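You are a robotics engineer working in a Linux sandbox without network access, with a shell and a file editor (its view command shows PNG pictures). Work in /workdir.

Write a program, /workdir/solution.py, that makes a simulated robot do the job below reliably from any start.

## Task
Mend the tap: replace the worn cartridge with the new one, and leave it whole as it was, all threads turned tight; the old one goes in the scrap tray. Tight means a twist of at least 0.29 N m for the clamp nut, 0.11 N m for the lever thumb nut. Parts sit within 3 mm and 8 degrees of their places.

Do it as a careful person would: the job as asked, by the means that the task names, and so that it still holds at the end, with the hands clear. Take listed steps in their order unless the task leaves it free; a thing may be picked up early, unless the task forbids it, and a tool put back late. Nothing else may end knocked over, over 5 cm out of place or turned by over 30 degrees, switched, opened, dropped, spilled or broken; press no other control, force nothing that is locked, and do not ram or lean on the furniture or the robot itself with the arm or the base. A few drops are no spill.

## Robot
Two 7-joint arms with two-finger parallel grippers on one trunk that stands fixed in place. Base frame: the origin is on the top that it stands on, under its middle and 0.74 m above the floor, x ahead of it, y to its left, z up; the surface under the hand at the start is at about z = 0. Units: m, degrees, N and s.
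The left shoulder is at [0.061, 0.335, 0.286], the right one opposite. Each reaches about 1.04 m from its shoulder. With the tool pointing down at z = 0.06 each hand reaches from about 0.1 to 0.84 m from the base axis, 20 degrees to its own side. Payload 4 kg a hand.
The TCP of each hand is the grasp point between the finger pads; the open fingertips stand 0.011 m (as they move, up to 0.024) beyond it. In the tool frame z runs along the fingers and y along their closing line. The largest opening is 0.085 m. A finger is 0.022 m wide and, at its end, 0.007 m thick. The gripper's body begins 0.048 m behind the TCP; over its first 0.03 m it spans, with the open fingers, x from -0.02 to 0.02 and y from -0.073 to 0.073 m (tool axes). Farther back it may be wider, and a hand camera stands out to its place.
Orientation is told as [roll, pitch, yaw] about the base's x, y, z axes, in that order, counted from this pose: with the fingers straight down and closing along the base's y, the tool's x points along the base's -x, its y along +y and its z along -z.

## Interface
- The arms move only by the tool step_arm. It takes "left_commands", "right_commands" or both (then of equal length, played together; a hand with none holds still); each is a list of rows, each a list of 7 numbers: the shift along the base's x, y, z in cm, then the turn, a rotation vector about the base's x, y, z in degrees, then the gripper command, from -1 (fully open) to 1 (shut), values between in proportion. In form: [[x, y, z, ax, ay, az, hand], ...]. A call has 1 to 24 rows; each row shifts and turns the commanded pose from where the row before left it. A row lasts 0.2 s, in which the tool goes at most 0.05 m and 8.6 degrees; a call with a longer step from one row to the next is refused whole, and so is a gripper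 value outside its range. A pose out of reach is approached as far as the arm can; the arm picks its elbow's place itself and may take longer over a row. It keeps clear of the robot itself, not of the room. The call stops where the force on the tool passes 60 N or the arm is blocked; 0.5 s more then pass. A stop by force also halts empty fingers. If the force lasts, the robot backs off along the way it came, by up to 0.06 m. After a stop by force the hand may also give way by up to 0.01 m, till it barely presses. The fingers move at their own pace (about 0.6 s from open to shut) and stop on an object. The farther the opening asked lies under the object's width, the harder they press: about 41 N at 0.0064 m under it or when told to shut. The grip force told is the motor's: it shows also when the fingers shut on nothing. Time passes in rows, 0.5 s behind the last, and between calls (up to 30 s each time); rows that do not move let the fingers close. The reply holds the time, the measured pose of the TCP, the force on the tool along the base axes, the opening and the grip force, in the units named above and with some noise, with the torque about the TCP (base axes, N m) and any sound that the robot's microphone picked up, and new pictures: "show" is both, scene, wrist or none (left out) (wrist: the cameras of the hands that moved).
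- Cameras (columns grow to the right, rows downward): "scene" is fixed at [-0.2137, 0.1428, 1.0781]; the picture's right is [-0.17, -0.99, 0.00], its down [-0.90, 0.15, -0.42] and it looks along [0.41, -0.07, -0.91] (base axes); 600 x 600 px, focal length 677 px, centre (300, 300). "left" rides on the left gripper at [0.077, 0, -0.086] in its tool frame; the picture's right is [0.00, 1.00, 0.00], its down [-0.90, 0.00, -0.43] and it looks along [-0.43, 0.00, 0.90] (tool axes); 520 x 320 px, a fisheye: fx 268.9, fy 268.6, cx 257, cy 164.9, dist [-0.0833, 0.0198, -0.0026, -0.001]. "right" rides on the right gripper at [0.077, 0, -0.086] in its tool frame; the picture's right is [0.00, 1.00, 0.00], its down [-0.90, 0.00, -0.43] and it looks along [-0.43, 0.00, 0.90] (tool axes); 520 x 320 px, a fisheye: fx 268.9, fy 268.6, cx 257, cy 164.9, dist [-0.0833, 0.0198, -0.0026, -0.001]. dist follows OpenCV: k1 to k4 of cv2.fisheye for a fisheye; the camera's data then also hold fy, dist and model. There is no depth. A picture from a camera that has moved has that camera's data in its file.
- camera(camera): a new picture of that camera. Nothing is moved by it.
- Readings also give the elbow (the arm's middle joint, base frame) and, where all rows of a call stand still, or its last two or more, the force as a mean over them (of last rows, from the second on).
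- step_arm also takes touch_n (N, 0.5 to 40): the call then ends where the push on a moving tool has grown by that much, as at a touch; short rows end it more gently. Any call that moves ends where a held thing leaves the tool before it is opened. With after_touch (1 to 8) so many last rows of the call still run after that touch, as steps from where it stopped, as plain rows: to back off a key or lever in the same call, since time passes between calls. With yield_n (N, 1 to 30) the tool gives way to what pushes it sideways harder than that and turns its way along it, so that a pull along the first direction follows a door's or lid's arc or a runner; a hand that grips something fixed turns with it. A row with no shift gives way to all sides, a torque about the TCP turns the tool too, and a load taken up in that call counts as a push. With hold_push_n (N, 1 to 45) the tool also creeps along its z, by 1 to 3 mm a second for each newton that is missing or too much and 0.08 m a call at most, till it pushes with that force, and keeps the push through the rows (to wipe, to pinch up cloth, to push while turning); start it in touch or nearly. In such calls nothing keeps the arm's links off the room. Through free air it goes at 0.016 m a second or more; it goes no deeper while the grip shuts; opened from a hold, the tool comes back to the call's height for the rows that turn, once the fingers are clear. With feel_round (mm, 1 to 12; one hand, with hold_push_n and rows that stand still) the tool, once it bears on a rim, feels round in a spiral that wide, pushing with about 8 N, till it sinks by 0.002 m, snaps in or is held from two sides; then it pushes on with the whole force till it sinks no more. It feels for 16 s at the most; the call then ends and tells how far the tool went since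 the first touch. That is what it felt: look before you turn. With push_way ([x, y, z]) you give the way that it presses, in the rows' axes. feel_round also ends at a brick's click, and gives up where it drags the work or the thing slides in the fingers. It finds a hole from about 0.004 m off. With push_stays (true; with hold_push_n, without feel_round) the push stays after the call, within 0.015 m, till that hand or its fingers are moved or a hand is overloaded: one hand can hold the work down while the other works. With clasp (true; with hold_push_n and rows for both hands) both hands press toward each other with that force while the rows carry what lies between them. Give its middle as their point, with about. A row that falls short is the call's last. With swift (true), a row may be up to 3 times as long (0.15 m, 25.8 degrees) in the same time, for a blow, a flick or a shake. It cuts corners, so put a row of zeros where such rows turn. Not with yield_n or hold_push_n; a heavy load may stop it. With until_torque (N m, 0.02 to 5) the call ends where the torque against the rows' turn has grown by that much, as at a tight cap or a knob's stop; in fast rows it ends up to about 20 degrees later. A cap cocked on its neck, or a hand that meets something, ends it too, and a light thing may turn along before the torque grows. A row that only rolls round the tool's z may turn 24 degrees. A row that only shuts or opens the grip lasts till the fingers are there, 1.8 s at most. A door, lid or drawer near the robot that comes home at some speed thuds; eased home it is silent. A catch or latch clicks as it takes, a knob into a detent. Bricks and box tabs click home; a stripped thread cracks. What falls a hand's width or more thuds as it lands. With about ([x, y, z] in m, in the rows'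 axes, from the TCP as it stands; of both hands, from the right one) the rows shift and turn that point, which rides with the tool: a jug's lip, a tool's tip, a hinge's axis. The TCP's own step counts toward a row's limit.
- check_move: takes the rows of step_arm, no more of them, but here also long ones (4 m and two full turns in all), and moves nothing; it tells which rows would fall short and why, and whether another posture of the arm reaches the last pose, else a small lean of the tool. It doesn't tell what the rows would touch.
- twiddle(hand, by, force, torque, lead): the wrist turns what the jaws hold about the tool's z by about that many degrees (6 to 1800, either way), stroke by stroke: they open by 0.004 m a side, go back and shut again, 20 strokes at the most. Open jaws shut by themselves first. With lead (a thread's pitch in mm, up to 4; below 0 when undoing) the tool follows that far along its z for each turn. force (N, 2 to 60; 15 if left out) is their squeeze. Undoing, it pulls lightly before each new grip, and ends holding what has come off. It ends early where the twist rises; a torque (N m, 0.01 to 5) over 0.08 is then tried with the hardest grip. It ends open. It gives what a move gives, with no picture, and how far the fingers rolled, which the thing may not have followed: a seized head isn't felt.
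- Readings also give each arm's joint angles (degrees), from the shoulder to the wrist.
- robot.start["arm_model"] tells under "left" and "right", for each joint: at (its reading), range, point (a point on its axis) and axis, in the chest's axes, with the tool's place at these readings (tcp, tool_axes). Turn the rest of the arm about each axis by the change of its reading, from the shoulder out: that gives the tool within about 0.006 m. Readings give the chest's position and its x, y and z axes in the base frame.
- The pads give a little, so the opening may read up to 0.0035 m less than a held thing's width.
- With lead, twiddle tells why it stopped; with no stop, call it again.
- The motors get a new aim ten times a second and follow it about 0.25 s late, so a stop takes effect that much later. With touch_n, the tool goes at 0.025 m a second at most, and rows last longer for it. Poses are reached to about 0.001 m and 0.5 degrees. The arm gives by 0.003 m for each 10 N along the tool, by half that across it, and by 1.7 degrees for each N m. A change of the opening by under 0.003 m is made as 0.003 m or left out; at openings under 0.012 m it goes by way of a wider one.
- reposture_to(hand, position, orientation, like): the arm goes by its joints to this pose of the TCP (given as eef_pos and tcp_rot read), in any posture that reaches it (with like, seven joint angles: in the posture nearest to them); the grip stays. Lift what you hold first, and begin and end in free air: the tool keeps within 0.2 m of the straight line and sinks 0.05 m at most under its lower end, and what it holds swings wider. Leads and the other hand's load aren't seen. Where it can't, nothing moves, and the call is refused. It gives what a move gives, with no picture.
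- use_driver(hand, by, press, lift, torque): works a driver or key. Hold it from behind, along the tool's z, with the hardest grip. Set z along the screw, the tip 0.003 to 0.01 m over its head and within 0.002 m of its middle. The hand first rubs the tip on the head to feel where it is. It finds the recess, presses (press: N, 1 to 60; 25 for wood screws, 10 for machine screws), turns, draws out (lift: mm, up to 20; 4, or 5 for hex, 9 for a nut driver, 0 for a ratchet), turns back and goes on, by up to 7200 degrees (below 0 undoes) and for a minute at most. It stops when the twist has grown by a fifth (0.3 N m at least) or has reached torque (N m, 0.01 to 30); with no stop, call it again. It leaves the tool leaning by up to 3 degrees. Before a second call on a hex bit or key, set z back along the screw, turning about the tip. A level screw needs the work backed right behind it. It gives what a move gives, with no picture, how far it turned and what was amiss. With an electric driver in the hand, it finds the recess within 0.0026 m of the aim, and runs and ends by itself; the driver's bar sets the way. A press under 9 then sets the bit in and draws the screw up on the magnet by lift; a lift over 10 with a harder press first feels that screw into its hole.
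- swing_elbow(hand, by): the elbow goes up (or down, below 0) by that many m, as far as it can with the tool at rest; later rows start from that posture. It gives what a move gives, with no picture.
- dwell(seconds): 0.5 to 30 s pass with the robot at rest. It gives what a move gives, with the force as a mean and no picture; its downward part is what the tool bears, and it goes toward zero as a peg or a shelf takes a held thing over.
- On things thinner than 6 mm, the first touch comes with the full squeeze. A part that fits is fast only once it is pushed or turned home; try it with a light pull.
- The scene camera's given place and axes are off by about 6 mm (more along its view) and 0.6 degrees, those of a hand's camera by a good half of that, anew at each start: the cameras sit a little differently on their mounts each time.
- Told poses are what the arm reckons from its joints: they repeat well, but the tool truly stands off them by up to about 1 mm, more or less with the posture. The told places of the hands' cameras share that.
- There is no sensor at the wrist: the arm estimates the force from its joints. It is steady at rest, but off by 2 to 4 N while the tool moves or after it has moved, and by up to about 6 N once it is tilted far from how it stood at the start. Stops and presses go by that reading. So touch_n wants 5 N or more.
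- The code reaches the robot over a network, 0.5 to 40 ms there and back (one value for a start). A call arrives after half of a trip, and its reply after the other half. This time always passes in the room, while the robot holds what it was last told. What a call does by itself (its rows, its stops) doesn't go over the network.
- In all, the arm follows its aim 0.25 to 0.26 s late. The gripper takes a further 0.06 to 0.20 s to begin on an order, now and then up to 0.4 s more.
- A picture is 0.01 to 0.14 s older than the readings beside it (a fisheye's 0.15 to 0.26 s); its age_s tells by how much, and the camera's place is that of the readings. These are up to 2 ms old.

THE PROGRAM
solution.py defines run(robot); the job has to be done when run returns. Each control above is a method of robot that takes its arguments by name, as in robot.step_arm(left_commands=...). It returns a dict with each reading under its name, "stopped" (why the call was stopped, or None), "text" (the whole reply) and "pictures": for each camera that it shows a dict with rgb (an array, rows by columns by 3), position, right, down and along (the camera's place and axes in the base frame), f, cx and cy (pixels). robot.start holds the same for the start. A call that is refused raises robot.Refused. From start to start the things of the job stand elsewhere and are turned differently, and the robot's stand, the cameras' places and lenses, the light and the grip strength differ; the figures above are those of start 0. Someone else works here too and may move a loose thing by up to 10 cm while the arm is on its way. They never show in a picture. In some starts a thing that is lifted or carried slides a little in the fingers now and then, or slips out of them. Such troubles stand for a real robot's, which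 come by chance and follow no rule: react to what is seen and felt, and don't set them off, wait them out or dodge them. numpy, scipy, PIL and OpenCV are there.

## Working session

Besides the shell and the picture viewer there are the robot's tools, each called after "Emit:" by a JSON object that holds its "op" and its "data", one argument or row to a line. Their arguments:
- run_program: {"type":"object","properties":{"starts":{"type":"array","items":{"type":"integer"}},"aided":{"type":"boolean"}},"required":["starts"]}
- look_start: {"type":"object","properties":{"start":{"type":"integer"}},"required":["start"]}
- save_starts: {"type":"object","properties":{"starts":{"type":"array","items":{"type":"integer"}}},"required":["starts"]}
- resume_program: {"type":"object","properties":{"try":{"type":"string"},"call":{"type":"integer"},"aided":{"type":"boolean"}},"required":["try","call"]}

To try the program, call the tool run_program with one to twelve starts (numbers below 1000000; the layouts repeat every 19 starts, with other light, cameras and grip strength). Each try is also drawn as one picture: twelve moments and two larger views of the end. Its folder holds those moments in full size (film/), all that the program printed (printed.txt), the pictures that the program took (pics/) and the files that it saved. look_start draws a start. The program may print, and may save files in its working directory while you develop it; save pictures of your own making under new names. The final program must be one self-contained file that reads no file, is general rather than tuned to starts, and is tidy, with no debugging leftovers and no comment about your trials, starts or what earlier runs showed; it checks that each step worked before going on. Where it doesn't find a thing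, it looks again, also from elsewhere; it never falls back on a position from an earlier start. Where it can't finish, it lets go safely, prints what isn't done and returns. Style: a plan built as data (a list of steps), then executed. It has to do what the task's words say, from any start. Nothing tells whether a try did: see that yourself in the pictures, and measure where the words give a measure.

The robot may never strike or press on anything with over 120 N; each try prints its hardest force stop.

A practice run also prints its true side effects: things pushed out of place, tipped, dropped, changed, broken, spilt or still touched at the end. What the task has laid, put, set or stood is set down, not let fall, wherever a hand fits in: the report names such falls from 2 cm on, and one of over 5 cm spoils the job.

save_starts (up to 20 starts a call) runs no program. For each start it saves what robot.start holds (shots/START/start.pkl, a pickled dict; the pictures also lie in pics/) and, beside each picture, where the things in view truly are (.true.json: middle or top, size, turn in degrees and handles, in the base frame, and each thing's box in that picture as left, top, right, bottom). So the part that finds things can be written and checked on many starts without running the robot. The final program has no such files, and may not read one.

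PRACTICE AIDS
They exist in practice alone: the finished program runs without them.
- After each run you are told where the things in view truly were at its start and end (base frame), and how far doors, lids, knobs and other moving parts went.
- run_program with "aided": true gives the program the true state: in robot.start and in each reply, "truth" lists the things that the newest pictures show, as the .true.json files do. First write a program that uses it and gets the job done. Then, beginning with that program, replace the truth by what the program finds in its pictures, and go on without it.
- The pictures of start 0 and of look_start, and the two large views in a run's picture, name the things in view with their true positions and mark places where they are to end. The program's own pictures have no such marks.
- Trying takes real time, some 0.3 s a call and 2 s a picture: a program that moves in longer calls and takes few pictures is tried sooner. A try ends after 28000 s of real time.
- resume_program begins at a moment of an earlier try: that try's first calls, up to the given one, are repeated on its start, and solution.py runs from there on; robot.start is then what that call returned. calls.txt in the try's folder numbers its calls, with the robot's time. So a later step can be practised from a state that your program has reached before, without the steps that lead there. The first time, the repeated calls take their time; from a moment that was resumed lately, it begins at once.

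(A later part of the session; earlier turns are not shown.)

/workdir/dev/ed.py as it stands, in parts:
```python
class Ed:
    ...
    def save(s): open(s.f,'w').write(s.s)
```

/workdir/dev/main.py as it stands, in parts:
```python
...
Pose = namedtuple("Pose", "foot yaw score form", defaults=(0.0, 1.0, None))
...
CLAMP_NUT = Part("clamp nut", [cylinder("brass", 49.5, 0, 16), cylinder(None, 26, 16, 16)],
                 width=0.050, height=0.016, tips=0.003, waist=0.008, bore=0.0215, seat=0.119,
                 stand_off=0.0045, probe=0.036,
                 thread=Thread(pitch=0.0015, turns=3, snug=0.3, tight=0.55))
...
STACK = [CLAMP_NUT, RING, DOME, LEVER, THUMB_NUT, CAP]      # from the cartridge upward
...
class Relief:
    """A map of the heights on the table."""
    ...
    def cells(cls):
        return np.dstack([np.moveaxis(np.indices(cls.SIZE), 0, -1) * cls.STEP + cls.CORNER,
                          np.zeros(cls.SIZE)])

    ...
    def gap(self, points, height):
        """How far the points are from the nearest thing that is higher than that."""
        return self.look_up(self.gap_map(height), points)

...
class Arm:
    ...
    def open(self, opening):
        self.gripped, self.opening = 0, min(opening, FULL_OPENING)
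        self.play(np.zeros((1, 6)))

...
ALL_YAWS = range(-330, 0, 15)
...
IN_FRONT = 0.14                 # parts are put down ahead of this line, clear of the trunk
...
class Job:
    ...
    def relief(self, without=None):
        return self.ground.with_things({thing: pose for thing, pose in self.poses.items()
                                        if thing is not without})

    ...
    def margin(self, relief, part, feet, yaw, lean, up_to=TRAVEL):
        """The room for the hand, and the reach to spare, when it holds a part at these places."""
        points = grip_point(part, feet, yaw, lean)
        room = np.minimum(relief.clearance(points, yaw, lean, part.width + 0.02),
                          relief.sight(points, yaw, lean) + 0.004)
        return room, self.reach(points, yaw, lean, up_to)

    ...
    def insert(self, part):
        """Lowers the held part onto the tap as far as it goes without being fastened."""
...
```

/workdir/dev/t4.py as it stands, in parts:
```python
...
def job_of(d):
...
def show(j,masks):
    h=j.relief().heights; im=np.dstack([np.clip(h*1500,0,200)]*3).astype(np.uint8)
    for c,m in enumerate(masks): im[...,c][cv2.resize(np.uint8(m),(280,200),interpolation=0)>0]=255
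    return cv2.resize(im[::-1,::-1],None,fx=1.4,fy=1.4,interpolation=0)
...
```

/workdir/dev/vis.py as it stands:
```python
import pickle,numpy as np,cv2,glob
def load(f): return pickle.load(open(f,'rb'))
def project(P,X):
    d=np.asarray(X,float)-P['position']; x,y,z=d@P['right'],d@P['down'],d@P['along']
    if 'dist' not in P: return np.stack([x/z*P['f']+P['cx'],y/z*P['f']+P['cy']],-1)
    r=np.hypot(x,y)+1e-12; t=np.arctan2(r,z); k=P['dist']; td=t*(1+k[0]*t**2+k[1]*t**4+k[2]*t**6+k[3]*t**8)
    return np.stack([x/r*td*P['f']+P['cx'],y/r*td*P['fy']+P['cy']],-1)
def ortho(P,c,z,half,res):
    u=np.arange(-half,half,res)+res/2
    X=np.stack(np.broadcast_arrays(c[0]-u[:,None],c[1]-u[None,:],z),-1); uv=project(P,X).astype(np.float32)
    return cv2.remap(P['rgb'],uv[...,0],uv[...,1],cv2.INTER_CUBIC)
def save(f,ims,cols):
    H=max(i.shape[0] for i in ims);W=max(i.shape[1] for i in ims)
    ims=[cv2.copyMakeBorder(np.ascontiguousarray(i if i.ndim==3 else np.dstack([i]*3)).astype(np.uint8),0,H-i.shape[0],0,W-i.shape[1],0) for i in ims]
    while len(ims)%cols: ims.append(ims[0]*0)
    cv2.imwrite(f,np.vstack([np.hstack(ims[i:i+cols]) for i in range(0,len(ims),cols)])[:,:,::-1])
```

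```bash
cd /workdir && sed -n 900,1400p dev/main.py
```

```text
            points = grip_point(form, feet, yaw, lean)
            options += [Option(-costs[i], points[i], yaw, lean, feet[i])
                        for i in np.flatnonzero(np.min([room, space, reach], axis=0) > 0.005)]
        spot = self.best_in_reach(options, leans)
        if not spot:
            raise Setback(f"there is no room to put the {part.name} down")
        return spot

    def choose_tray_spot(self, part):
        """A place in the tray, as near its middle as the arm allows."""
        tray, relief, options = self.poses[TRAY], self.relief(without=part), []
        for x, y in product(np.linspace(-TRAY_PLAY, TRAY_PLAY, 5), repeat=2):
            foot = tray.foot + turn(tray.yaw) @ (x, y, TRAY_FLOOR)
            for yaw in easy_yaw(foot) + np.arange(-60, 91, 30):
                merit = (min(*self.margin(relief, part, foot, yaw, 0), 0.02)
                         - np.hypot(x, y) / 50 - abs(yaw - self.arm.yaw) / 1e5)
                options.append(Option(merit, grip_point(part, foot), yaw, 0, foot))
        return self.best_in_reach(options)

    # Handling

    def rise(self):
        if self.arm.point[2] < TRAVEL - 0.002:
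            self.arm.move_to_height(TRAVEL)

    def travel(self, point, yaw, lean=0):
        """Goes up, and across to above a point."""
        self.rise()
        self.arm.glide(at_height(point, TRAVEL), yaw, lean)

    def go_to_lookout(self, point, yaw):
        self.rise()
        if not self.held:
            self.arm.opening = FULL_OPENING
        self.arm.raise_elbow()
        self.arm.move(point, yaw, 0)

    def seat_pose(self, part, above=0):
        body = self.poses[BODY]
        return Pose(at_height(body.foot, part.seat + above), body.yaw + part.seat_yaw)

    def take_hold(self, part):
        self.mounted.discard(part)
        self.held, self.held_yaw = part, self.arm.yaw - self.poses[part].yaw

    def release(self, pose, gap=0.015):
        part, self.held = self.held, None
        self.arm.open(self.form(part).width + gap)
        self.poses[part] = pose

    def leave_on_tap(self, part):
        self.mounted.add(part)
        self.release(self.seat_pose(part))

    def pick(self, part, failed):
        """Closes in on a loose part, watching it, and grips it. Tells whether it stayed put."""
        arm, best = self.arm, self.choose_hand(part, failed)
        if not best:
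            raise Setback(f"the {part.name} is out of reach")
        form, point, yaw = self.form(part), best.point, best.yaw
        arm.opening = form.width + 0.02
        self.travel(point, yaw, best.lean)
        clear = form.height - form.tips + 0.006
        arm.move_to_height(point[2] + clear + 0.03)
        for above in np.linspace(clear, 0, int(clear / 0.03) + 2):
            if arm.lower(point[2] + above, pace=0.004) > point[2] + above + SEATED:
                return False
            pose = self.look().refine(form, self.poses[part])
            if pose.score > GOOD_MATCH:
                yaw += pose.yaw - self.poses[part].yaw
                self.note(part, pose)
                point = grip_point(form, pose.foot, yaw, best.lean)
                arm.move(point + (0, 0, above), yaw, best.lean)
            elif part not in self.doubtful:
                return False
        arm.grip(form.width, any_way=part in self.doubtful)
        self.take_hold(part)
        return True

    def holds_square(self, form):
        askew = abs(nearest(self.held_yaw - form.facing, 0, 180)) if form.period else 0
        return askew < 15 and abs(self.arm.gripped - form.width) < 0.004

    def fetch(self, part):
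        """Ends with the part upright in an upright hand, and its heading known."""
        failed = []
        for _ in range(TRIES):
            self.arm.opening = part.width + 0.02
            certain = self.locate(part)
            form = self.form(part)
            if not self.pick(part, failed):
                failed.append(self.arm.yaw)
                self.doubtful.add(part)
            elif certain and form is part and abs(self.arm.lean) < 3:
                return
            elif certain and form is not part and self.holds_square(form):
                self.turn_over(part)
            else:
                self.park()
        raise Setback(f"the {part.name} could not be picked up")

    def set_down(self, spot):
        """Sets the held part down by feel, however it may have slid in the fingers."""
        self.travel(spot.point, spot.yaw, spot.lean)
        self.arm.move_to_height(spot.point[2] + 0.04)
        self.arm.lower(spot.point[2] - 0.008)
        self.release(Pose(spot.foot, spot.yaw - self.held_yaw, form=self.form(self.held)))

    def park(self):
        self.set_down(self.choose_spot(self.held))
        self.rise()

    def turn_over(self, part):
        """Takes the held part to a free place and turns it there until it lies flat or stands."""
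        stem_ahead = part in (WORN, NEW) and abs(nearest(self.held_yaw, 0)) > 90
        leans = TURNING_LEANS[::-1] if stem_ahead else TURNING_LEANS
        spot = self.choose_spot(part, leans)
        self.set_down(spot)
        while self.form(part).after:
            if self.form(part).after is LEVER:
                self.topple(part)
            else:
                self.tumble(part, spot, leans)
        self.rise()

    def tumble(self, part, spot, leans):
        """Gives a quarter turn to the part that lies between the open fingers."""
        arm, form = self.arm, self.form(part)
        start, end = quarter_turn(form, spot.foot, spot.yaw, leans)
        arm.move_to_height(arm.point[2] + 0.005)
        arm.glide(start + (0, 0, 0.005), spot.yaw, leans[0])
        if arm.lower(start[2]) > start[2] + SEATED:
            raise Setback(f"the fingers do not get around the {part.name}")
        arm.grip(form.width)
        self.take_hold(part)
        arm.move_to_height(max(start[2], end[2]) + 0.015)
        arm.glide(end + (0, 0, 0.015), spot.yaw, leans[1])
        arm.lower(end[2] - 0.008)
        self.release(Pose(spot.foot, spot.yaw + 90 * (part is LEVER), form=form.after), gap=0.01)

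    def topple(self, part):
        """Nudges the lever, which stands on the rim of its hub, over onto its foot."""
        arm, pose, level = self.arm, self.poses[part], 0.035 + tip_length(0)
        ahead = turn(pose.yaw)[:, 1]
        arm.move_to_height(level + 0.025)
        arm.open(0)
        arm.glide(at_height(pose.foot - 0.035 * ahead, level + 0.025), arm.yaw, 0)
        arm.lower(level, pace=0.004)
        arm.move(arm.point + 0.045 * ahead, pace=0.012)
        self.poses[part] = Pose(pose.foot + 0.025 * ahead, pose.yaw)

    def let_go(self):
        """Frees the hand and lifts it clear; a part that it still holds is put down."""
        arm, part = self.arm, self.held
        if not part:
            if arm.gripped:
                arm.open(arm.gripped + 0.015)
        elif not arm.gripped:
            self.release(Pose(at_height(arm.point, 0), arm.yaw - self.held_yaw))
        elif (abs(arm.gripped - self.form(part).width) > 0.004
              and np.hypot(*(arm.point - self.poses[BODY].foot)[:2]) < 0.01):
            arm.lower(grip_point(part, self.seat_pose(part).foot)[2])
            self.leave_on_tap(part)
        else:
            self.park()
        self.rise()

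    # Working on the tap

    def reach_for(self, part, yaw):
        """Brings the open fingers down around a part on the tap."""
        arm, point = self.arm, grip_point(part, self.seat_pose(part).foot)
        arm.opening = part.width + 0.02
        self.travel(point, yaw)
        arm.move_to_height(point[2] + part.height - part.tips + 0.01)
        if arm.lower(point[2], pace=0.004) > point[2] + 0.008:
            raise Setback(f"the fingers do not get around the {part.name}")

    def swing_back(self, part, yaw, above):
        """Takes a new grip on a nut that stands that far above its seat."""
        self.arm.open(part.width + 0.012)
        self.arm.move(yaw=yaw, lean=0, spin=20)
        self.arm.rest(1)
        self.arm.move(grip_point(part, self.seat_pose(part, above).foot), yaw, 0)

    def comes_along(self):
        """Tries the gripped nut with a light pull."""
        arm = self.arm
        start, before = arm.point, arm.height
        arm.move(start + (0, 0, 0.004))
        if arm.height - before > 0.0025:
            return True
        arm.move(start)
        return False

    def unscrew(self, part):
        arm, rise = self.arm, part.thread.pitch * np.ptp(STROKE) / 360
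        for stroke in range(2 * part.thread.turns + 6):
            self.swing_back(part, STROKE[0], min(stroke * rise, part.stand_off))
            arm.grip(part.width)
            arm.move(arm.point + (0, 0, rise), STROKE[1], spin=20)
            if self.comes_along():
                return
        raise Setback(f"the {part.name} does not come off its thread")

    def lift_off(self, part):
        arm = self.arm
        self.reach_for(part, nearest(self.poses[BODY].yaw, -180, 180) if part is LEVER else WORK_YAW)
        if part.thread:
            self.unscrew(part)
        else:
            arm.grip(part.width)
        self.take_hold(part)
        arm.move(arm.point + (0, 0, 0.02), pace=0.004)
        self.rise()

    def wiggle(self, part):
        """Turns a keyed part to and fro under a light push until it drops in."""
        arm = self.arm
        yaw, rests = arm.yaw, arm.height
        pushed = at_height(arm.point, rests - 0.005)
        for angle in (side * size for size in range(3, 25, 3) for side in (1, -1)):
            if not arm.move(pushed, yaw + angle, spin=1.5, until_torque=0.3):
                break
            if arm.height < rests - 0.0025:
                break
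        arm.move_to_height(arm.height + 0.001)

    def feel_round(self, part):
        self.arm.rest(3, hold_push_n=8, feel_round=4)

    def insert(self, part):
        """Lowers the held part onto the tap as far as it goes without being fastened."""
        arm, seat = self.arm, self.seat_pose(part, part.stand_off)
        point = grip_point(part, seat.foot)
        yaw = nearest(seat.yaw + self.held_yaw, easy_yaw(point), part.period or 360)
        yaw = yaw if part.period else STROKE[1] if part.thread else np.clip(yaw, *STROKE)
        self.travel(point, yaw)
        arm.rest(2)
        arm.move(at_height(point, TRAVEL), yaw, 0)
        remedies = [self.feel_round, self.wiggle] * 2 if part.period else [self.feel_round] * 2
        while arm.lower(point[2] - 0.005) > point[2] + SEATED:
            if not remedies:
                raise Setback(f"the {part.name} does not go down to its place")
            remedies.pop(0)(part)

    def screw_on(self, part):
        """Starts the held nut on its thread, runs it down and tightens it."""
        arm, thread = self.arm, part.thread
        arm.move(at_height(arm.point, arm.height - 0.0015), STROKE[0], spin=15)
        arm.move_to_height(arm.height)
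        if self.comes_along():
            raise Setback(f"the {part.name} has not caught its thread")
        self.leave_on_tap(part)
        to_go = thread.turns - np.ptp(STROKE) / 360
        for _ in range(4 * thread.turns):
            self.swing_back(part, STROKE[1], max(to_go, 0) * thread.pitch)
            arm.grip(part.width)
            sink = np.clip(to_go, 0, 0.5) * thread.pitch
            free = arm.move(arm.point - (0, 0, sink), STROKE[0], spin=15, until_torque=thread.snug)
            to_go -= (STROKE[1] - arm.yaw) / 360
            if to_go < (-0.5 if free else 0.25):
                break
        for _ in range(3):
            self.swing_back(part, -120, 0)
            stop = arm.call("twiddle", hand=arm.side, by=360, force=60, torque=thread.tight,
                            lead=1000 * thread.pitch)
            arm.resync()
            if "rose to the torque" in stop:
                return arm.open(part.width + 0.02)
        raise Setback(f"the {part.name} does not get tight")

    def touch_top(self, part, force=None):
        """Sets the fingertips on a part, presses it if asked to, and tells how high it stands."""
        arm = self.arm
        top = self.seat_pose(part, part.height + tip_length(part.probe)).foot
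        arm.move_to_height(top[2] + 0.015)
        arm.open(part.probe)
        arm.rest(1)
        arm.move(top + (0, 0, 0.012), lean=0)
        excess = arm.lower(top[2] - 0.006) - top[2]
        if force:
            arm.rest(8, hold_push_n=force)
            arm.move_to_height(top[2] + 0.03)
            arm.rest(1)
        return excess

    def snap_home(self, part):
        for force in (40, 45, 45):
            if not self.arm.snapped:
                self.touch_top(part, force)
        if not self.arm.snapped:
            raise Setback(f"the {part.name} does not snap home")

    # The steps of the plan

    def clear_left_arm(self):
        left = Arm(self.robot, "left")
        swing = np.angle(complex(*(np.array(LEFT_REST[:2]) - SHOULDER[:2] * (1, -1)))
                         / complex(*(left.point[:2] - SHOULDER[:2] * (1, -1))), deg=True)
        twist = left.read("joint angles")[6]
        left.move(LEFT_REST, left.yaw + swing + twist - np.clip(twist, -90, 90), 0)
        self.arm = Arm(self.robot, "right")

    def survey(self):
        """Finds the tap, the tray and the new cartridge, and maps the free table."""
        self.poses, shots = {}, []
        for point, yaw in LOOKOUTS[:3]:
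            self.go_to_lookout(point, yaw)
            shots.append(self.arm.shoot())
        self.mount = find_mount([shot.picture for shot in shots])
        views = [View(shot, self.mount) for shot in shots]
        self.search(TAP, views)
        tap = self.poses.pop(TAP)
        for yaw in (STROKE[0], STROKE[0] + 90, STROKE[0] + 180):
            self.arm.move(at_height(tap.foot, 0.27), yaw, 0)
            views.append(self.look())
        ways = [[view.refine(TAP, Pose(tap.foot, nearest(tap.yaw + half_turn, 0)), reach=0.012)
                 for view in views[-3:]] for half_turn in (0, 180)]
        fits = max(ways, key=lambda way: sum(fit.score for fit in way))
        if min(fits[0].score, fits[2].score) < GOOD_MATCH:
            raise Setback("the tap does not show clearly from above")
        self.poses[BODY] = Pose((fits[0].foot + fits[2].foot) / 2, np.median([f.yaw for f in fits]))
        for part in self.mounted:
            self.poses[part] = self.seat_pose(part)
        self.search(TRAY, views)
        self.search(NEW, views)
        self.ground = Relief.surveyed(views, self.poses)

    def centre_on_stem(self):
        """Takes the tap's axis from the bared thumb nut, seen from two opposite sides."""
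        seat, fits = self.seat_pose(THUMB_NUT), []
        self.arm.opening = 0.06
        for yaw in (STROKE[0] + 180, STROKE[0]):
            self.travel(seat.foot, yaw)
            self.arm.move(grip_point(THUMB_NUT, seat.foot) + (0, 0, 0.025))
            fits.append(self.look().refine(THUMB_NUT, seat, reach=0.005))
        if min(fit.score for fit in fits) < GOOD_MATCH:
            raise Setback("the thumb nut does not show on the tap")
        axis = at_height((fits[0].foot + fits[1].foot) / 2, 0)
        self.poses[BODY] = self.poses[BODY]._replace(foot=axis)

    def take_off(self, part):
        if part in self.mounted:
            self.lift_off(part)
            self.park()
        else:
            self.locate(part)

    def in_tray(self, part):
        tray = self.poses[TRAY]
        return np.abs(turn(-tray.yaw) @ (self.poses[part].foot - tray.foot)).max() < 0.06

    def scrap(self, part):
        """Stands the worn cartridge in the tray and sees that it is there."""
        if part in self.mounted:
            self.lift_off(part)
        elif self.locate(part) and self.in_tray(part):
            return
        else:
            self.fetch(part)
        for _ in range(3):
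            tray, spot = self.poses[TRAY], self.choose_tray_spot(part)
            if not spot:
                raise Setback("the tray is out of reach")
            self.travel(spot.point, spot.yaw)
            seen = self.scan(self.look(), TRAY, tray.foot, 0.1)
            if seen.score > GOOD_MATCH:
                self.note(TRAY, seen)
                if np.linalg.norm(seen.foot - tray.foot) < 0.006:
                    break
            else:
                self.search(TRAY)
        else:
            raise Setback("the tray is not where it was")
        self.set_down(spot)
        self.rise()
        if self.look().refine(part, self.poses[part], reach=0.02).score < GOOD_MATCH:
            raise Setback(f"the {part.name} does not stand in the tray")

    def fit(self, part):
        """Puts a part on the tap, fastens it and feels that it is home."""
        if part in self.mounted:
            self.take_off(part)
        self.fetch(part)
        self.arm.snapped = False
        self.insert(part)
        if part.thread:
            self.screw_on(part)
        else:
            self.leave_on_tap(part)
        if part.snaps:
            self.snap_home(part)
        if part.probe is not None and abs(self.touch_top(part)) > SEATED:
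            raise Setback(f"the {part.name} is not at its place")
        self.rise()

    def straighten(self, part):
        """Turns the lever, within its play on the stem, until it points along the spout."""
        seat = self.seat_pose(part)
        yaw = nearest(seat.yaw, -180, 180)
        for _ in range(3):
            self.travel(seat.foot, yaw)
            seen = self.look().refine(part, seat, reach=0.003)
            self.note(part, seen)
            if seen.score < GOOD_MATCH:
                raise Setback(f"the {part.name} does not show on the tap")
            if abs(seen.yaw - seat.yaw) < 3:
                return
            self.reach_for(part, yaw + seen.yaw - seat.yaw)
            self.arm.grip(part.width)
            self.arm.move(yaw=yaw, spin=2, until_torque=0.3)
            self.arm.open(part.width + 0.015)
        raise Setback(f"the {part.name} does not point along the spout")

    def withdraw(self):
        self.arm.opening = FULL_OPENING
        self.arm.move_to_height(TRAVEL + 0.03)
        self.arm.move(*LOOKOUTS[0])

    def carry_out(self, step):
        for attempt in range(TRIES):
            try:
                if attempt:
                    self.let_go()
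                return step.action(self, *step.parts)
            except Setback:
                if attempt == TRIES - 1:
                    raise
                self.doubtful.update(step.parts)


Step = namedtuple("Step", "title action parts", defaults=((),))

PLAN = [
    Step("move the left arm aside", Job.clear_left_arm),
    Step("find the tap, the tray and the new cartridge", Job.survey),
    Step("take off the cap", Job.take_off, (CAP,)),
    Step("centre on the stem", Job.centre_on_stem),
    *(Step(f"take off the {part.name}", Job.take_off, (part,)) for part in STACK[-2::-1]),
    Step("put the worn cartridge in the scrap tray", Job.scrap, (WORN,)),
    *(Step(f"fit the {part.name}", Job.fit, (part,)) for part in (NEW, CLAMP_NUT, RING, DOME, LEVER)),
    Step("straighten the lever", Job.straighten, (LEVER,)),
    *(Step(f"fit the {part.name}", Job.fit, (part,)) for part in (THUMB_NUT, CAP)),
    Step("take the hand away", Job.withdraw),
]


def run(robot):
    job = Job(robot)
    for index, step in enumerate(PLAN):
        try:
            job.carry_out(step)
        except (Setback, robot.Refused) as reason:
            print(f"Stopped: {reason}.")
            print("Not done: " + "; ".join(left.title for left in PLAN[index:]) + ".")
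            try:
                job.let_go()
            except (Setback, robot.Refused) as hindrance:
                print(f"The hand could not be cleared: {hindrance}.")
            return
    print("The tap is mended and the worn cartridge is in the scrap tray.")
```

```bash
cd /workdir && cat dev/t10.py && cat dev/tail.py && cat dev/x3.py && cat dev/sum.py && cat dev/ed.py && ls runs | tail -30
```

```text
import sys,re,pickle; sys.path.insert(0,'dev')
from t4 import *
def known(d,upto=1e9):
    T={}
    for f in sorted(glob.glob(d+'/[0-9]*.pkl'),key=lambda f:int(os.path.basename(f).split('_')[0])):
        n=int(os.path.basename(f).split('_')[0]); P=load(f)
        for t in P['truth'] or []:
            if 'centre' in t: T[t['name']]=t
        yield n,P,dict(T)
if __name__=='__main__':
    ims=[]; seen=set()
    for d in sorted(glob.glob('runs/031_*'))+sorted(glob.glob('runs/033_*')):
        s=int(d.split('start')[1])
        if s%19 in seen: continue
        seen.add(s%19); j=job_of(d)
        # parked parts from the log's release lines
        order=iter(STACK[::-1]); 
        for l in open(d+'/log.txt'):
            if l.startswith('## take off the '): cur=[p for p in STACK if p.name==l[16:].strip()][0]
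            if l.startswith('## put the worn'): break
            if 'open<release<set_down' in l:
                w=l.split(); j.poses[cur]=Pose(np.array([float(w[4]),float(w[5]),0])/1000,float(w[10])+180)
        r=j.relief(); feet=Relief.cells()[::2,::2]; Ms=[]
        for leans in ((50,-40),(60,-30)):
            A=False
            for yaw in ALL_YAWS:
                room,reach=np.min([j.margin(r,CLAMP_NUT,feet,yaw,0)]+[j.margin(r,CLAMP_NUT,feet,yaw,l,0.08) for l in leans],axis=0)
                A=A|((room>0.005)&(reach>0.005)&(r.gap(feet,0)>0.03)&(feet[...,0]>IN_FRONT))
            Ms.append(A)
        print(s,[int(m.sum()) for m in Ms],end='; ')
        ims.append(cv2.resize(show(j,Ms),None,fx=.75,fy=.75,interpolation=cv2.INTER_AREA))
    save('dev/a.png',ims,5)


# ======== dev tail
import pickle, sys, traceback
_LOG=open('log.txt','w'); _T={}; _S=dict(n=0,miny=0,setbacks=[],t=0)
_FULL={CAP:'lever cap',THUMB_NUT:'lever thumb nut',LEVER:'tap lever',DOME:'tap dome',RING:'heat stop ring',CLAMP_NUT:'clamp nut',WORN:'worn cartridge',NEW:'new cartridge',TRAY:'scrap tray'}
def _L(*a): print(*a,file=_LOG,flush=True)
def _who():
    f=sys._getframe(2); out=[]
    while f:
        n=f.f_code.co_name
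        if n in ('carry_out','run'): break
        if n not in('play','call','move','move_to_height','<lambda>') and not n.startswith('_'): out.append(n)
        f=f.f_back
    return '<'.join(out[:3])
_call=Arm.call
def _c(s,control,**k):
    stop=_call(s,control,**k); r=s.reply; h=s.side; _S['n']+=1; _S['t']=r['t']
    f=lambda k,m=1,d=1:' '.join(f'{v*m:.{d}f}' for v in np.atleast_1d(r[h+'_'+k]))
    extra=[l[:150] for l in r['text'].split('\n') if not l.startswith(("left_","right_","t:","chest","left joints","right joints","stops so far","hardest"))]
    _L(f"{_S['n']} {_who()} t{r['t']:.0f} p {f('eef_pos',1000)} r {f('tcp_rot')} F {f('contact_force',1,0)} T {r[h+'_ft_torque'][2]:.2f} o {f('opening',1000)} g{f('grasp_force',1,0)} q7 {r[h+'_joint angles'][6]:.0f} q5 {r[h+'_joint angles'][4]:.0f} q6 {r[h+'_joint angles'][5]:.0f} ey {r[h+'_elbow'][1]:.2f}",extra or '')
    if h=='right': _S['miny']=min(_S['miny'],r['right_elbow'][1])
    if r.get('pictures'):
        for t in r.get('truth') or []:
            if 'centre' in t: _T[t['name']]=t
        for cam,P in r['pictures'].items():
            P=dict(P); P.update(tcp=np.array(r[h+'_eef_pos']),R=tool_axes(*r[h+'_tcp_rot'][::-1]),truth=r.get('truth'),opening=r[h+'_opening'])
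            pickle.dump(P,open(f"{_S['n']:03d}_{_who().split('<')[-1]}.pkl",'wb'))
    return stop
Arm.call=_c
_cf=Arm.can_follow
def _f(s,*p):
    ok=_cf(s,*p); _S['n']+=1
    if not ok: _L(f"{_S['n']} check X",np.round(p[-1]*[1000,1000,1000,1,1,1]))
    return ok
Arm.can_follow=_f
def _true(thing):
    t=_T.get(_FULL.get(thing))
    if not t: return None
    c=np.array([*t['centre'][:2],t['foot_top_z'][0]]); y=t['yaw']
    if thing is LEVER: y+=90; c[:2]+=(0.03 if t['tilt']<45 else -0.03 if t['tilt']>135 else 0)*np.array([np.cos(np.radians(y)),np.sin(np.radians(y))])
    return c,y,t['tilt']
_note=Job.note
def _n(s,thing,pose):
    t=_true(thing); old=s.poses.get(thing)
    _L('   NOTE',thing.name,f'{pose.score:.2f}','inv' if pose.form in UPSIDE_DOWN.values() else 'side' if getattr(pose.form,'after',None) else 'up',np.round(pose.foot*1000,1),round(float(pose.yaw),1),*(['err',np.round((pose.foot-t[0])*1000,1),round(float(nearest(pose.yaw-t[1],0,thing.period or 1e-9)),1),'tilt',t[2]] if t else []),'MOVED' if old and np.linalg.norm(old.foot-pose.foot)>0.012 else '','@'+sys._getframe(1).f_code.co_name,_S['n'])
    _note(s,thing,pose)
Job.note=_n
_init=Setback.__init__
def _i(s,*a): _L('   SETBACK',*a); _S['setbacks'].append(f"{_S['n']}:{a[0][:60]}"); _init(s,*a)
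Setback.__init__=_i
_co=Job.carry_out
def _o(s,step):
    _S['job']=s; _L('##',step.title); _co(s,step)
    if step.action in(Job.survey,Job.centre_on_stem):
        t=_T.get('tap dome'); _L('   AXIS',np.round(s.poses[BODY].foot*1000,1),s.poses[BODY].yaw,t and t['centre'],'mount',np.round(s.mount*[1000,1000,1000,1],1))
Job.carry_out=_o
_run=run
def run(robot):
    try: _run(robot)
    except Exception: print(traceback.format_exc()[-900:])
    print('t',round(_S['t']),'calls',_S['n'],'elbow',round(_S['miny'],2),len(_S['setbacks']),'setbacks')


# ======== drop injection
import os, zlib
_D=dict(due=None,plan=None,rng=None); _RATE=0.3
_th=Job.take_hold
def _t(s,part):
    _th(s,part); who=sys._getframe(1).f_code.co_name; _D['due']=None
    if _D['plan'] is None:
        rng=_D['rng']=np.random.default_rng(zlib.crc32(s.robot.start['pictures']['scene']['rgb'].tobytes()))
        _D['plan']={(p,w) for p in (*STACK,WORN,NEW) for w in ('lift_off','pick') if rng.random()<_RATE and (p,w) not in((WORN,'pick'),(NEW,'lift_off'))}
    if (part,who) in _D['plan'] and part not in s.doubtful:
        _D['plan'].discard((part,who)); _D['due']=_D['rng'].uniform(0.4,3.5)+(who=='lift_off'); _D['part']=part
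Job.take_hold=_t
_play=Arm.play
def _p(s,steps,**o):
    if _D['due'] is not None and s.gripped and not o:
        k=max(int(_D['due']/0.2),0)
        if k<len(steps):
            _D['due']=None; w=s.gripped
            rows=s.commands(list(steps[:k+2]))['right_commands']
            for r in rows[k:]: r[6]=float(1-2*(w+0.004)/FULL_OPENING)
            if len(rows)<k+2: rows.append([0,0,0,0,0,0,rows[-1][6]])
            s.call('step_arm',right_commands=rows); _L('   DROP',_D['part'].name,np.round(s.read('eef_pos')*1000),_S['n'])
            _play(s,np.zeros((1,6)))
            return 'left the tool'
        _D['due']-=0.2*len(steps)+0.5
    elif o.get('touch_n'): _D['due']=None
    return _play(s,steps,**o)
Arm.play=_p
import sys,glob,re,os
for d in sorted(sum((glob.glob(a) for a in sys.argv[1:]),[])):
    print('==',os.path.basename(d),open(d+'/printed.txt').read().strip().replace('\n',' | ')[:90] if os.path.exists(d+'/printed.txt') else '')
    out=[]; hot=False; title=''; prev=None
    def flush():
        if hot: print('  ',title,':',' '.join(out)[:420])
    for l in open(d+'/log.txt'):
        if l.startswith('##'): flush(); out=[]; hot=False; title=l[3:].strip().replace('the ','').replace('take off','off')[:18]; prev=None
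        elif 'DROP' in l: hot=True; out.append('DROP'+l.split()[-1])
        elif 'SETBACK' in l:
            hot=True
            if not(out and out[-1].startswith('DROP')): out.append('['+l.strip()[8:].replace('the ','')[:34]+']')
        elif 'NOTE' in l and ('@examine' in l or '@locate' in l):
            m=re.match(r'   NOTE \D+ (\d\.\d+) (\w+)',l); t=re.search(r'tilt (\d+)',l); er=re.search(r'err \[ *(\S+) +(\S+)',l)
            e=round((float(er[1])**2+float(er[2])**2)**.5) if er else -1
            if m[2]!='up': hot=True
            out.append(f"{'X' if '@examine' in l else 'L'}{m[2]}{m[1][1:]}/{t[1] if t else '?'}"+(f'e{e}' if e>5 else ''))
        elif l[0].isdigit():
            w=l.split()[1]
            for k in ('tumble','topple','park'):
                if k in w and prev!=k: out.append(k[:4]); prev=k
            if 'leant' in l or 'blocked' in l: hot=True; out.append('!!HIT'+l.split()[0])
            if 'locate' in w: prev=None
    flush()
class Ed:
    def __init__(s,f='dev/main.py'): s.f=f; s.s=open(f).read()
    def rep(s,a,b):
        assert s.s.count(a)==1,(s.s.count(a),a)
        s.s=s.s.replace(a,b)
    def between(s,a,b,new):
        assert s.s.count(a)==1,(s.s.count(a),a)
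        i=s.s.index(a); j=s.s.index(b,i); s.s=s.s[:i]+new+s.s[j:]
    def save(s): open(s.f,'w').write(s.s)
029_start57
030_start42
031_start39
031_start40
031_start42
031_start43
031_start44
031_start45
031_start46
031_start47
031_start48
031_start49
031_start50
031_start51
032_start39
032_start43
032_start44
032_start46
033_start100
033_start101
033_start102
033_start103
033_start104
033_start105
033_start106
033_start107
033_start108
033_start109
033_start110
033_start111
```

```bash
cd /workdir && cat dev/t4.py && cat dev/off.py && cat dev/lay.py && cat dev/q7.py
```

```text
import sys,re,pickle; sys.path.insert(0,'dev')
from off import *
def job_of(d):
    c=d+'/job.pk'
    if not os.path.exists(c):
        fs=sorted(glob.glob(d+'/0*.pkl'))[:6]; m=mount(d,'00*_survey.pkl'); Ps=[load(f) for f in fs]
        views=[View(shot(P),m) for P in Ps]
        t=lambda p:[x for x in (truth(P,p) for P in Ps) if x][0]
        bare=np.max([sample(v.bare,v.pixels(Relief.cells())) for v in views],axis=0)
        pickle.dump((bare,tuple(t(DOME))[:2],tuple(t(TRAY))[:2],tuple(t(NEW))[:2]),open(c,'wb'))
    bare,dome,tray,new=pickle.load(open(c,'rb'))
    j=Job(None); j.poses={BODY:Pose(at_height(dome[0],0),0),TRAY:Pose(*tray),NEW:Pose(*new)}
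    class V:
        pass
    v=V(); v.bare=bare; v.pixels=lambda c: np.float32(np.dstack(np.meshgrid(np.arange(280),np.arange(200))))
    j.ground=Relief.surveyed([v],j.poses); return j
def show(j,masks):
    h=j.relief().heights; im=np.dstack([np.clip(h*1500,0,200)]*3).astype(np.uint8)
    for c,m in enumerate(masks): im[...,c][cv2.resize(np.uint8(m),(280,200),interpolation=0)>0]=255
    return cv2.resize(im[::-1,::-1],None,fx=1.4,fy=1.4,interpolation=0)
if __name__=='__main__':
    ims=[]
    for s in (39,40,42,43,44,45,46,47,48,49,50,51):
        j=job_of(f'runs/031_start{s}'); r=j.relief(); feet=Relief.cells()[::2,::2]; A=B=False
        for yaw in PARKING_YAWS:
            room,reach=np.min([j.margin(r,CLAMP_NUT,feet,yaw,l) for l in (0,50,-40)],axis=0)
            A=A|((room>0.005)&(reach>0.005)); B=B|(room>0.005)
        ims.append(show(j,[A,A&False,B]))
    save('dev/a.png',ims,4)
import sys; sys.path.insert(0,'dev')
import numpy as np, cv2, glob, time, os
from vis import load, save
import main as M
from main import *
np.set_printoptions(precision=2,suppress=True,linewidth=200)
FULL={CAP:'lever cap',THUMB_NUT:'lever thumb nut',LEVER:'tap lever',DOME:'tap dome',RING:'heat stop ring',CLAMP_NUT:'clamp nut',WORN:'worn cartridge',NEW:'new cartridge',TRAY:'scrap tray'}
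SHORT=dict(cap=CAP,thumb=THUMB_NUT,lever=LEVER,dome=DOME,ring=RING,clamp=CLAMP_NUT,worn=WORN,new=NEW)
def shot(P): return Shot(P,P['tcp'],P['R'],P['opening'])
def truth(P,part):
    t=[x for x in P['truth'] if x['name']==FULL[part] and 'centre' in x]
    if not t: return None
    t=t[0]; c=np.array([*t['centre'][:2],t['foot_top_z'][0]]); y=t['yaw']
    if part is LEVER: y+=90; c[:2]+=0.03*np.array([np.cos(np.radians(y)),np.sin(np.radians(y))])
    return Pose(c,y)
def mount(d,pat):
    f=d+'/mount.npy'
    if not os.path.exists(f): np.save(f,find_mount([load(f) for f in sorted(glob.glob(d+'/'+pat))[:3]]))
    return np.load(f)
def overlay(v,things=(),sc=1):
    im=cv2.resize(v.picture['rgb'],None,fx=sc,fy=sc,interpolation=cv2.INTER_CUBIC).copy()
    for shape,pose in things:
        for s in shape:
            if s[0]: cv2.polylines(im,[cv2.convexHull(np.int32(((v.pixels(corners(s,pose))+0.5)*sc-0.5)*16))],True,(255,255,0),1,shift=4)
    return im
import json,pickle,numpy as np
for s in sorted(range(39),key=lambda s:(s%19,s)):
    T={}
    for c in ['scene','left','right']:
        for t in json.load(open(f'shots/{s}/pics/000_{c}.true.json'))['things']:
            if 'centre' in t: T[t['name']]=t
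    st=pickle.load(open(f'shots/{s}/start.pkl','rb'))
    f=lambda n:(f"{T[n]['centre'][0]:.3f} {T[n]['centre'][1]:6.3f} {T[n]['yaw']:5.0f}" if n in T else '-'*18)
    print(f'{s:2d}',f('lever cap'),'|',f('new cartridge'),'|',f('scrap tray'),'|',f('leaflet'),'| R',np.round(st['right_eef_pos'],2),round(st['right_tcp_rot'][2]),'L',np.round(st['left_eef_pos'],2),round(st['left_tcp_rot'][2]))
import sys,numpy as np
prev=0
for l in open(sys.argv[1]):
    w=l.split()
    if l[0].isdigit() and 'q7' in w and int(w[0])>2:
        i=w.index('p'); x,y,z=map(float,w[i+1:i+4]); r,le,ya=map(float,w[i+5:i+8]); q=float(w[w.index('q7')+1])
        d=(q-(ya-(np.degrees(np.arctan2(y+330,x-60))-180))+180)%360-180
        if abs(d-prev)>20: print(w[0],w[1][:30],round(x),round(y),round(z),'lean',round(le),'yaw',round(ya),'q7',q,'off',round(d),'ey',w[w.index('ey')+1]); prev=d
```

```bash
cd /workdir && cat > dev/t11.py <<'E'
import sys; sys.path.insert(0,'dev')
from t10 import *
def parked(d):
    j=job_of(d)
    for l in open(d+'/log.txt'):
        if l.startswith('## take off the '): cur=[p for p in STACK if p.name==l[16:].strip()][0]
        if l.startswith('## put the worn'): break
        if 'open<release<set_down' in l:
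            w=l.split(); j.poses[cur]=Pose(np.array([float(w[4]),float(w[5]),0])/1000,float(w[10])+180)
    return j
def layouts():
    seen=set()
    for d in sorted(glob.glob('runs/031_*'))+sorted(glob.glob('runs/033_*')):
        s=int(d.split('start')[1])
        if s%19 in seen: continue
        seen.add(s%19); yield s,d
if __name__=='__main__':
  ims=[]
  for s,d in layouts():
    j=job_of(d); r=j.relief(); feet=Relief.cells()[::2,::2]; out=[]
    for leans in ((50,-40),(45,-45),(60,-30),(70,-20)):
        A=False
        for yaw in ALL_YAWS:
            room,reach=np.min([j.margin(r,CLAMP_NUT,feet,yaw,0)]+[j.margin(r,CLAMP_NUT,feet,yaw,l,0.08) for l in leans],axis=0)
            A=A|((room>0.005)&(reach>0.005)&(r.gap(feet,0)>0.03)&(feet[...,0]>IN_FRONT))
        out.append(A)
    print(s,[int(a.sum()) for a in out])
    ims.append(cv2.resize(show(parked(d),[out[0],out[2]]),None,fx=.75,fy=.75,interpolation=cv2.INTER_AREA))
  save('dev/a.png',ims,5)
E
python dev/t11.py
```

```text
39 [231, 204, 270, 309]
40 [197, 157, 238, 280]
42 [200, 167, 263, 300]
43 [68, 20, 52, 136]
44 [13, 10, 1, 2]
45 [155, 125, 195, 241]
46 [63, 52, 69, 98]
47 [8, 0, 4, 40]
48 [203, 154, 232, 264]
49 [219, 168, 196, 236]
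50 [9, 13, 7, 33]
51 [74, 40, 71, 90]
109 [134, 121, 148, 150]
110 [20, 8, 7, 16]
111 [9, 8, 23, 68]
```

View /workdir/dev/a.png

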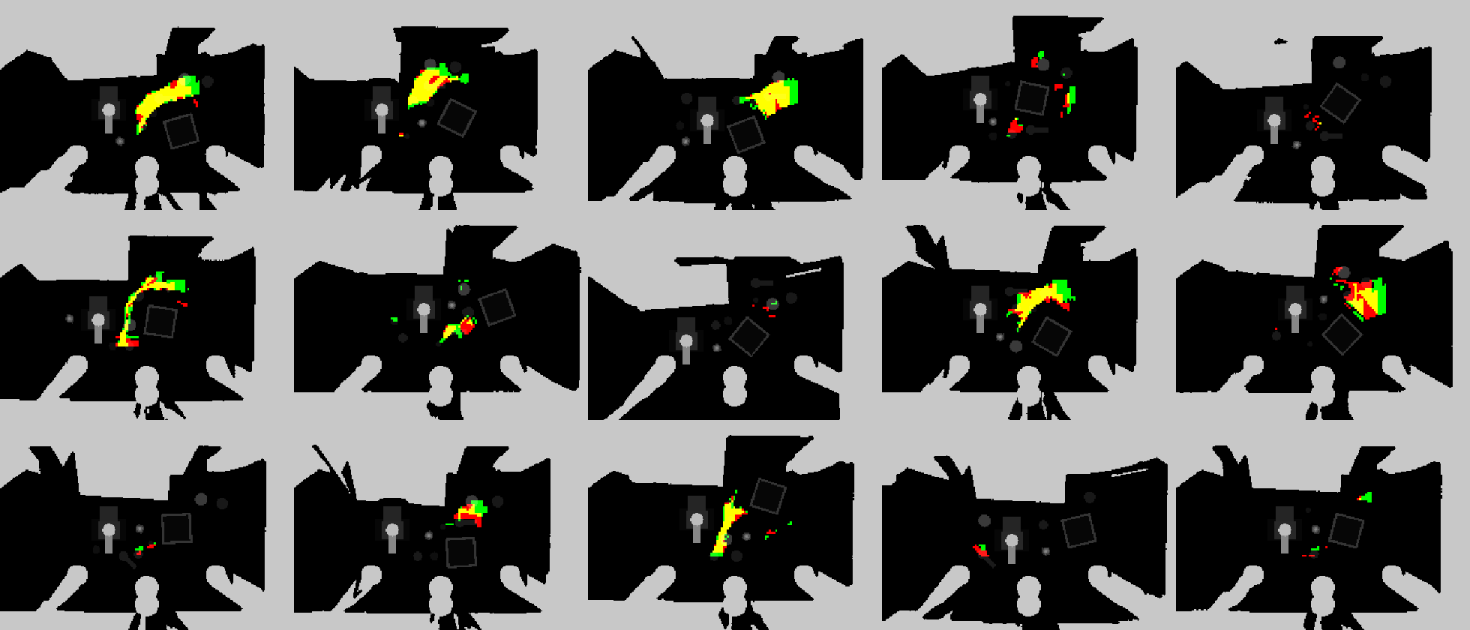

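```bash
cd /workdir && cat > dev/t12.py <<'E'
import sys; sys.path.insert(0,'dev')
from t11 import *
ims=[]
for s,d in layouts():
    j=parked(d); r=j.relief(without=CLAMP_NUT); feet=Relief.cells()[::2,::2]; out=[]
    for lean in (50,-40,60,-30):
        A=False
        for yaw in ALL_YAWS:
            room,reach=np.min([j.margin(r,CLAMP_NUT,feet,yaw,0),j.margin(r,CLAMP_NUT,feet,yaw,lean)],axis=0)
            A=A|((room>0.005)&(reach>0.005)&(r.gap(feet,0)>0.03)&(feet[...,0]>IN_FRONT))
        out.append(A)
    print(s,[int(a.sum()) for a in out])
    ims.append(cv2.resize(show(j,[out[0],out[1]]),None,fx=.75,fy=.75,interpolation=cv2.INTER_AREA))
save('dev/a.png',ims,5)
E
python dev/t12.py
```

```text
39 [199, 265, 149, 428]
40 [449, 569, 285, 771]
42 [245, 236, 129, 426]
43 [445, 546, 299, 767]
44 [212, 225, 145, 323]
45 [508, 651, 240, 850]
46 [361, 537, 163, 808]
47 [48, 73, 41, 201]
48 [539, 632, 464, 729]
49 [532, 703, 365, 971]
50 [73, 62, 33, 212]
51 [158, 179, 74, 280]
109 [348, 427, 154, 738]
110 [163, 219, 55, 421]
111 [369, 430, 256, 554]
```

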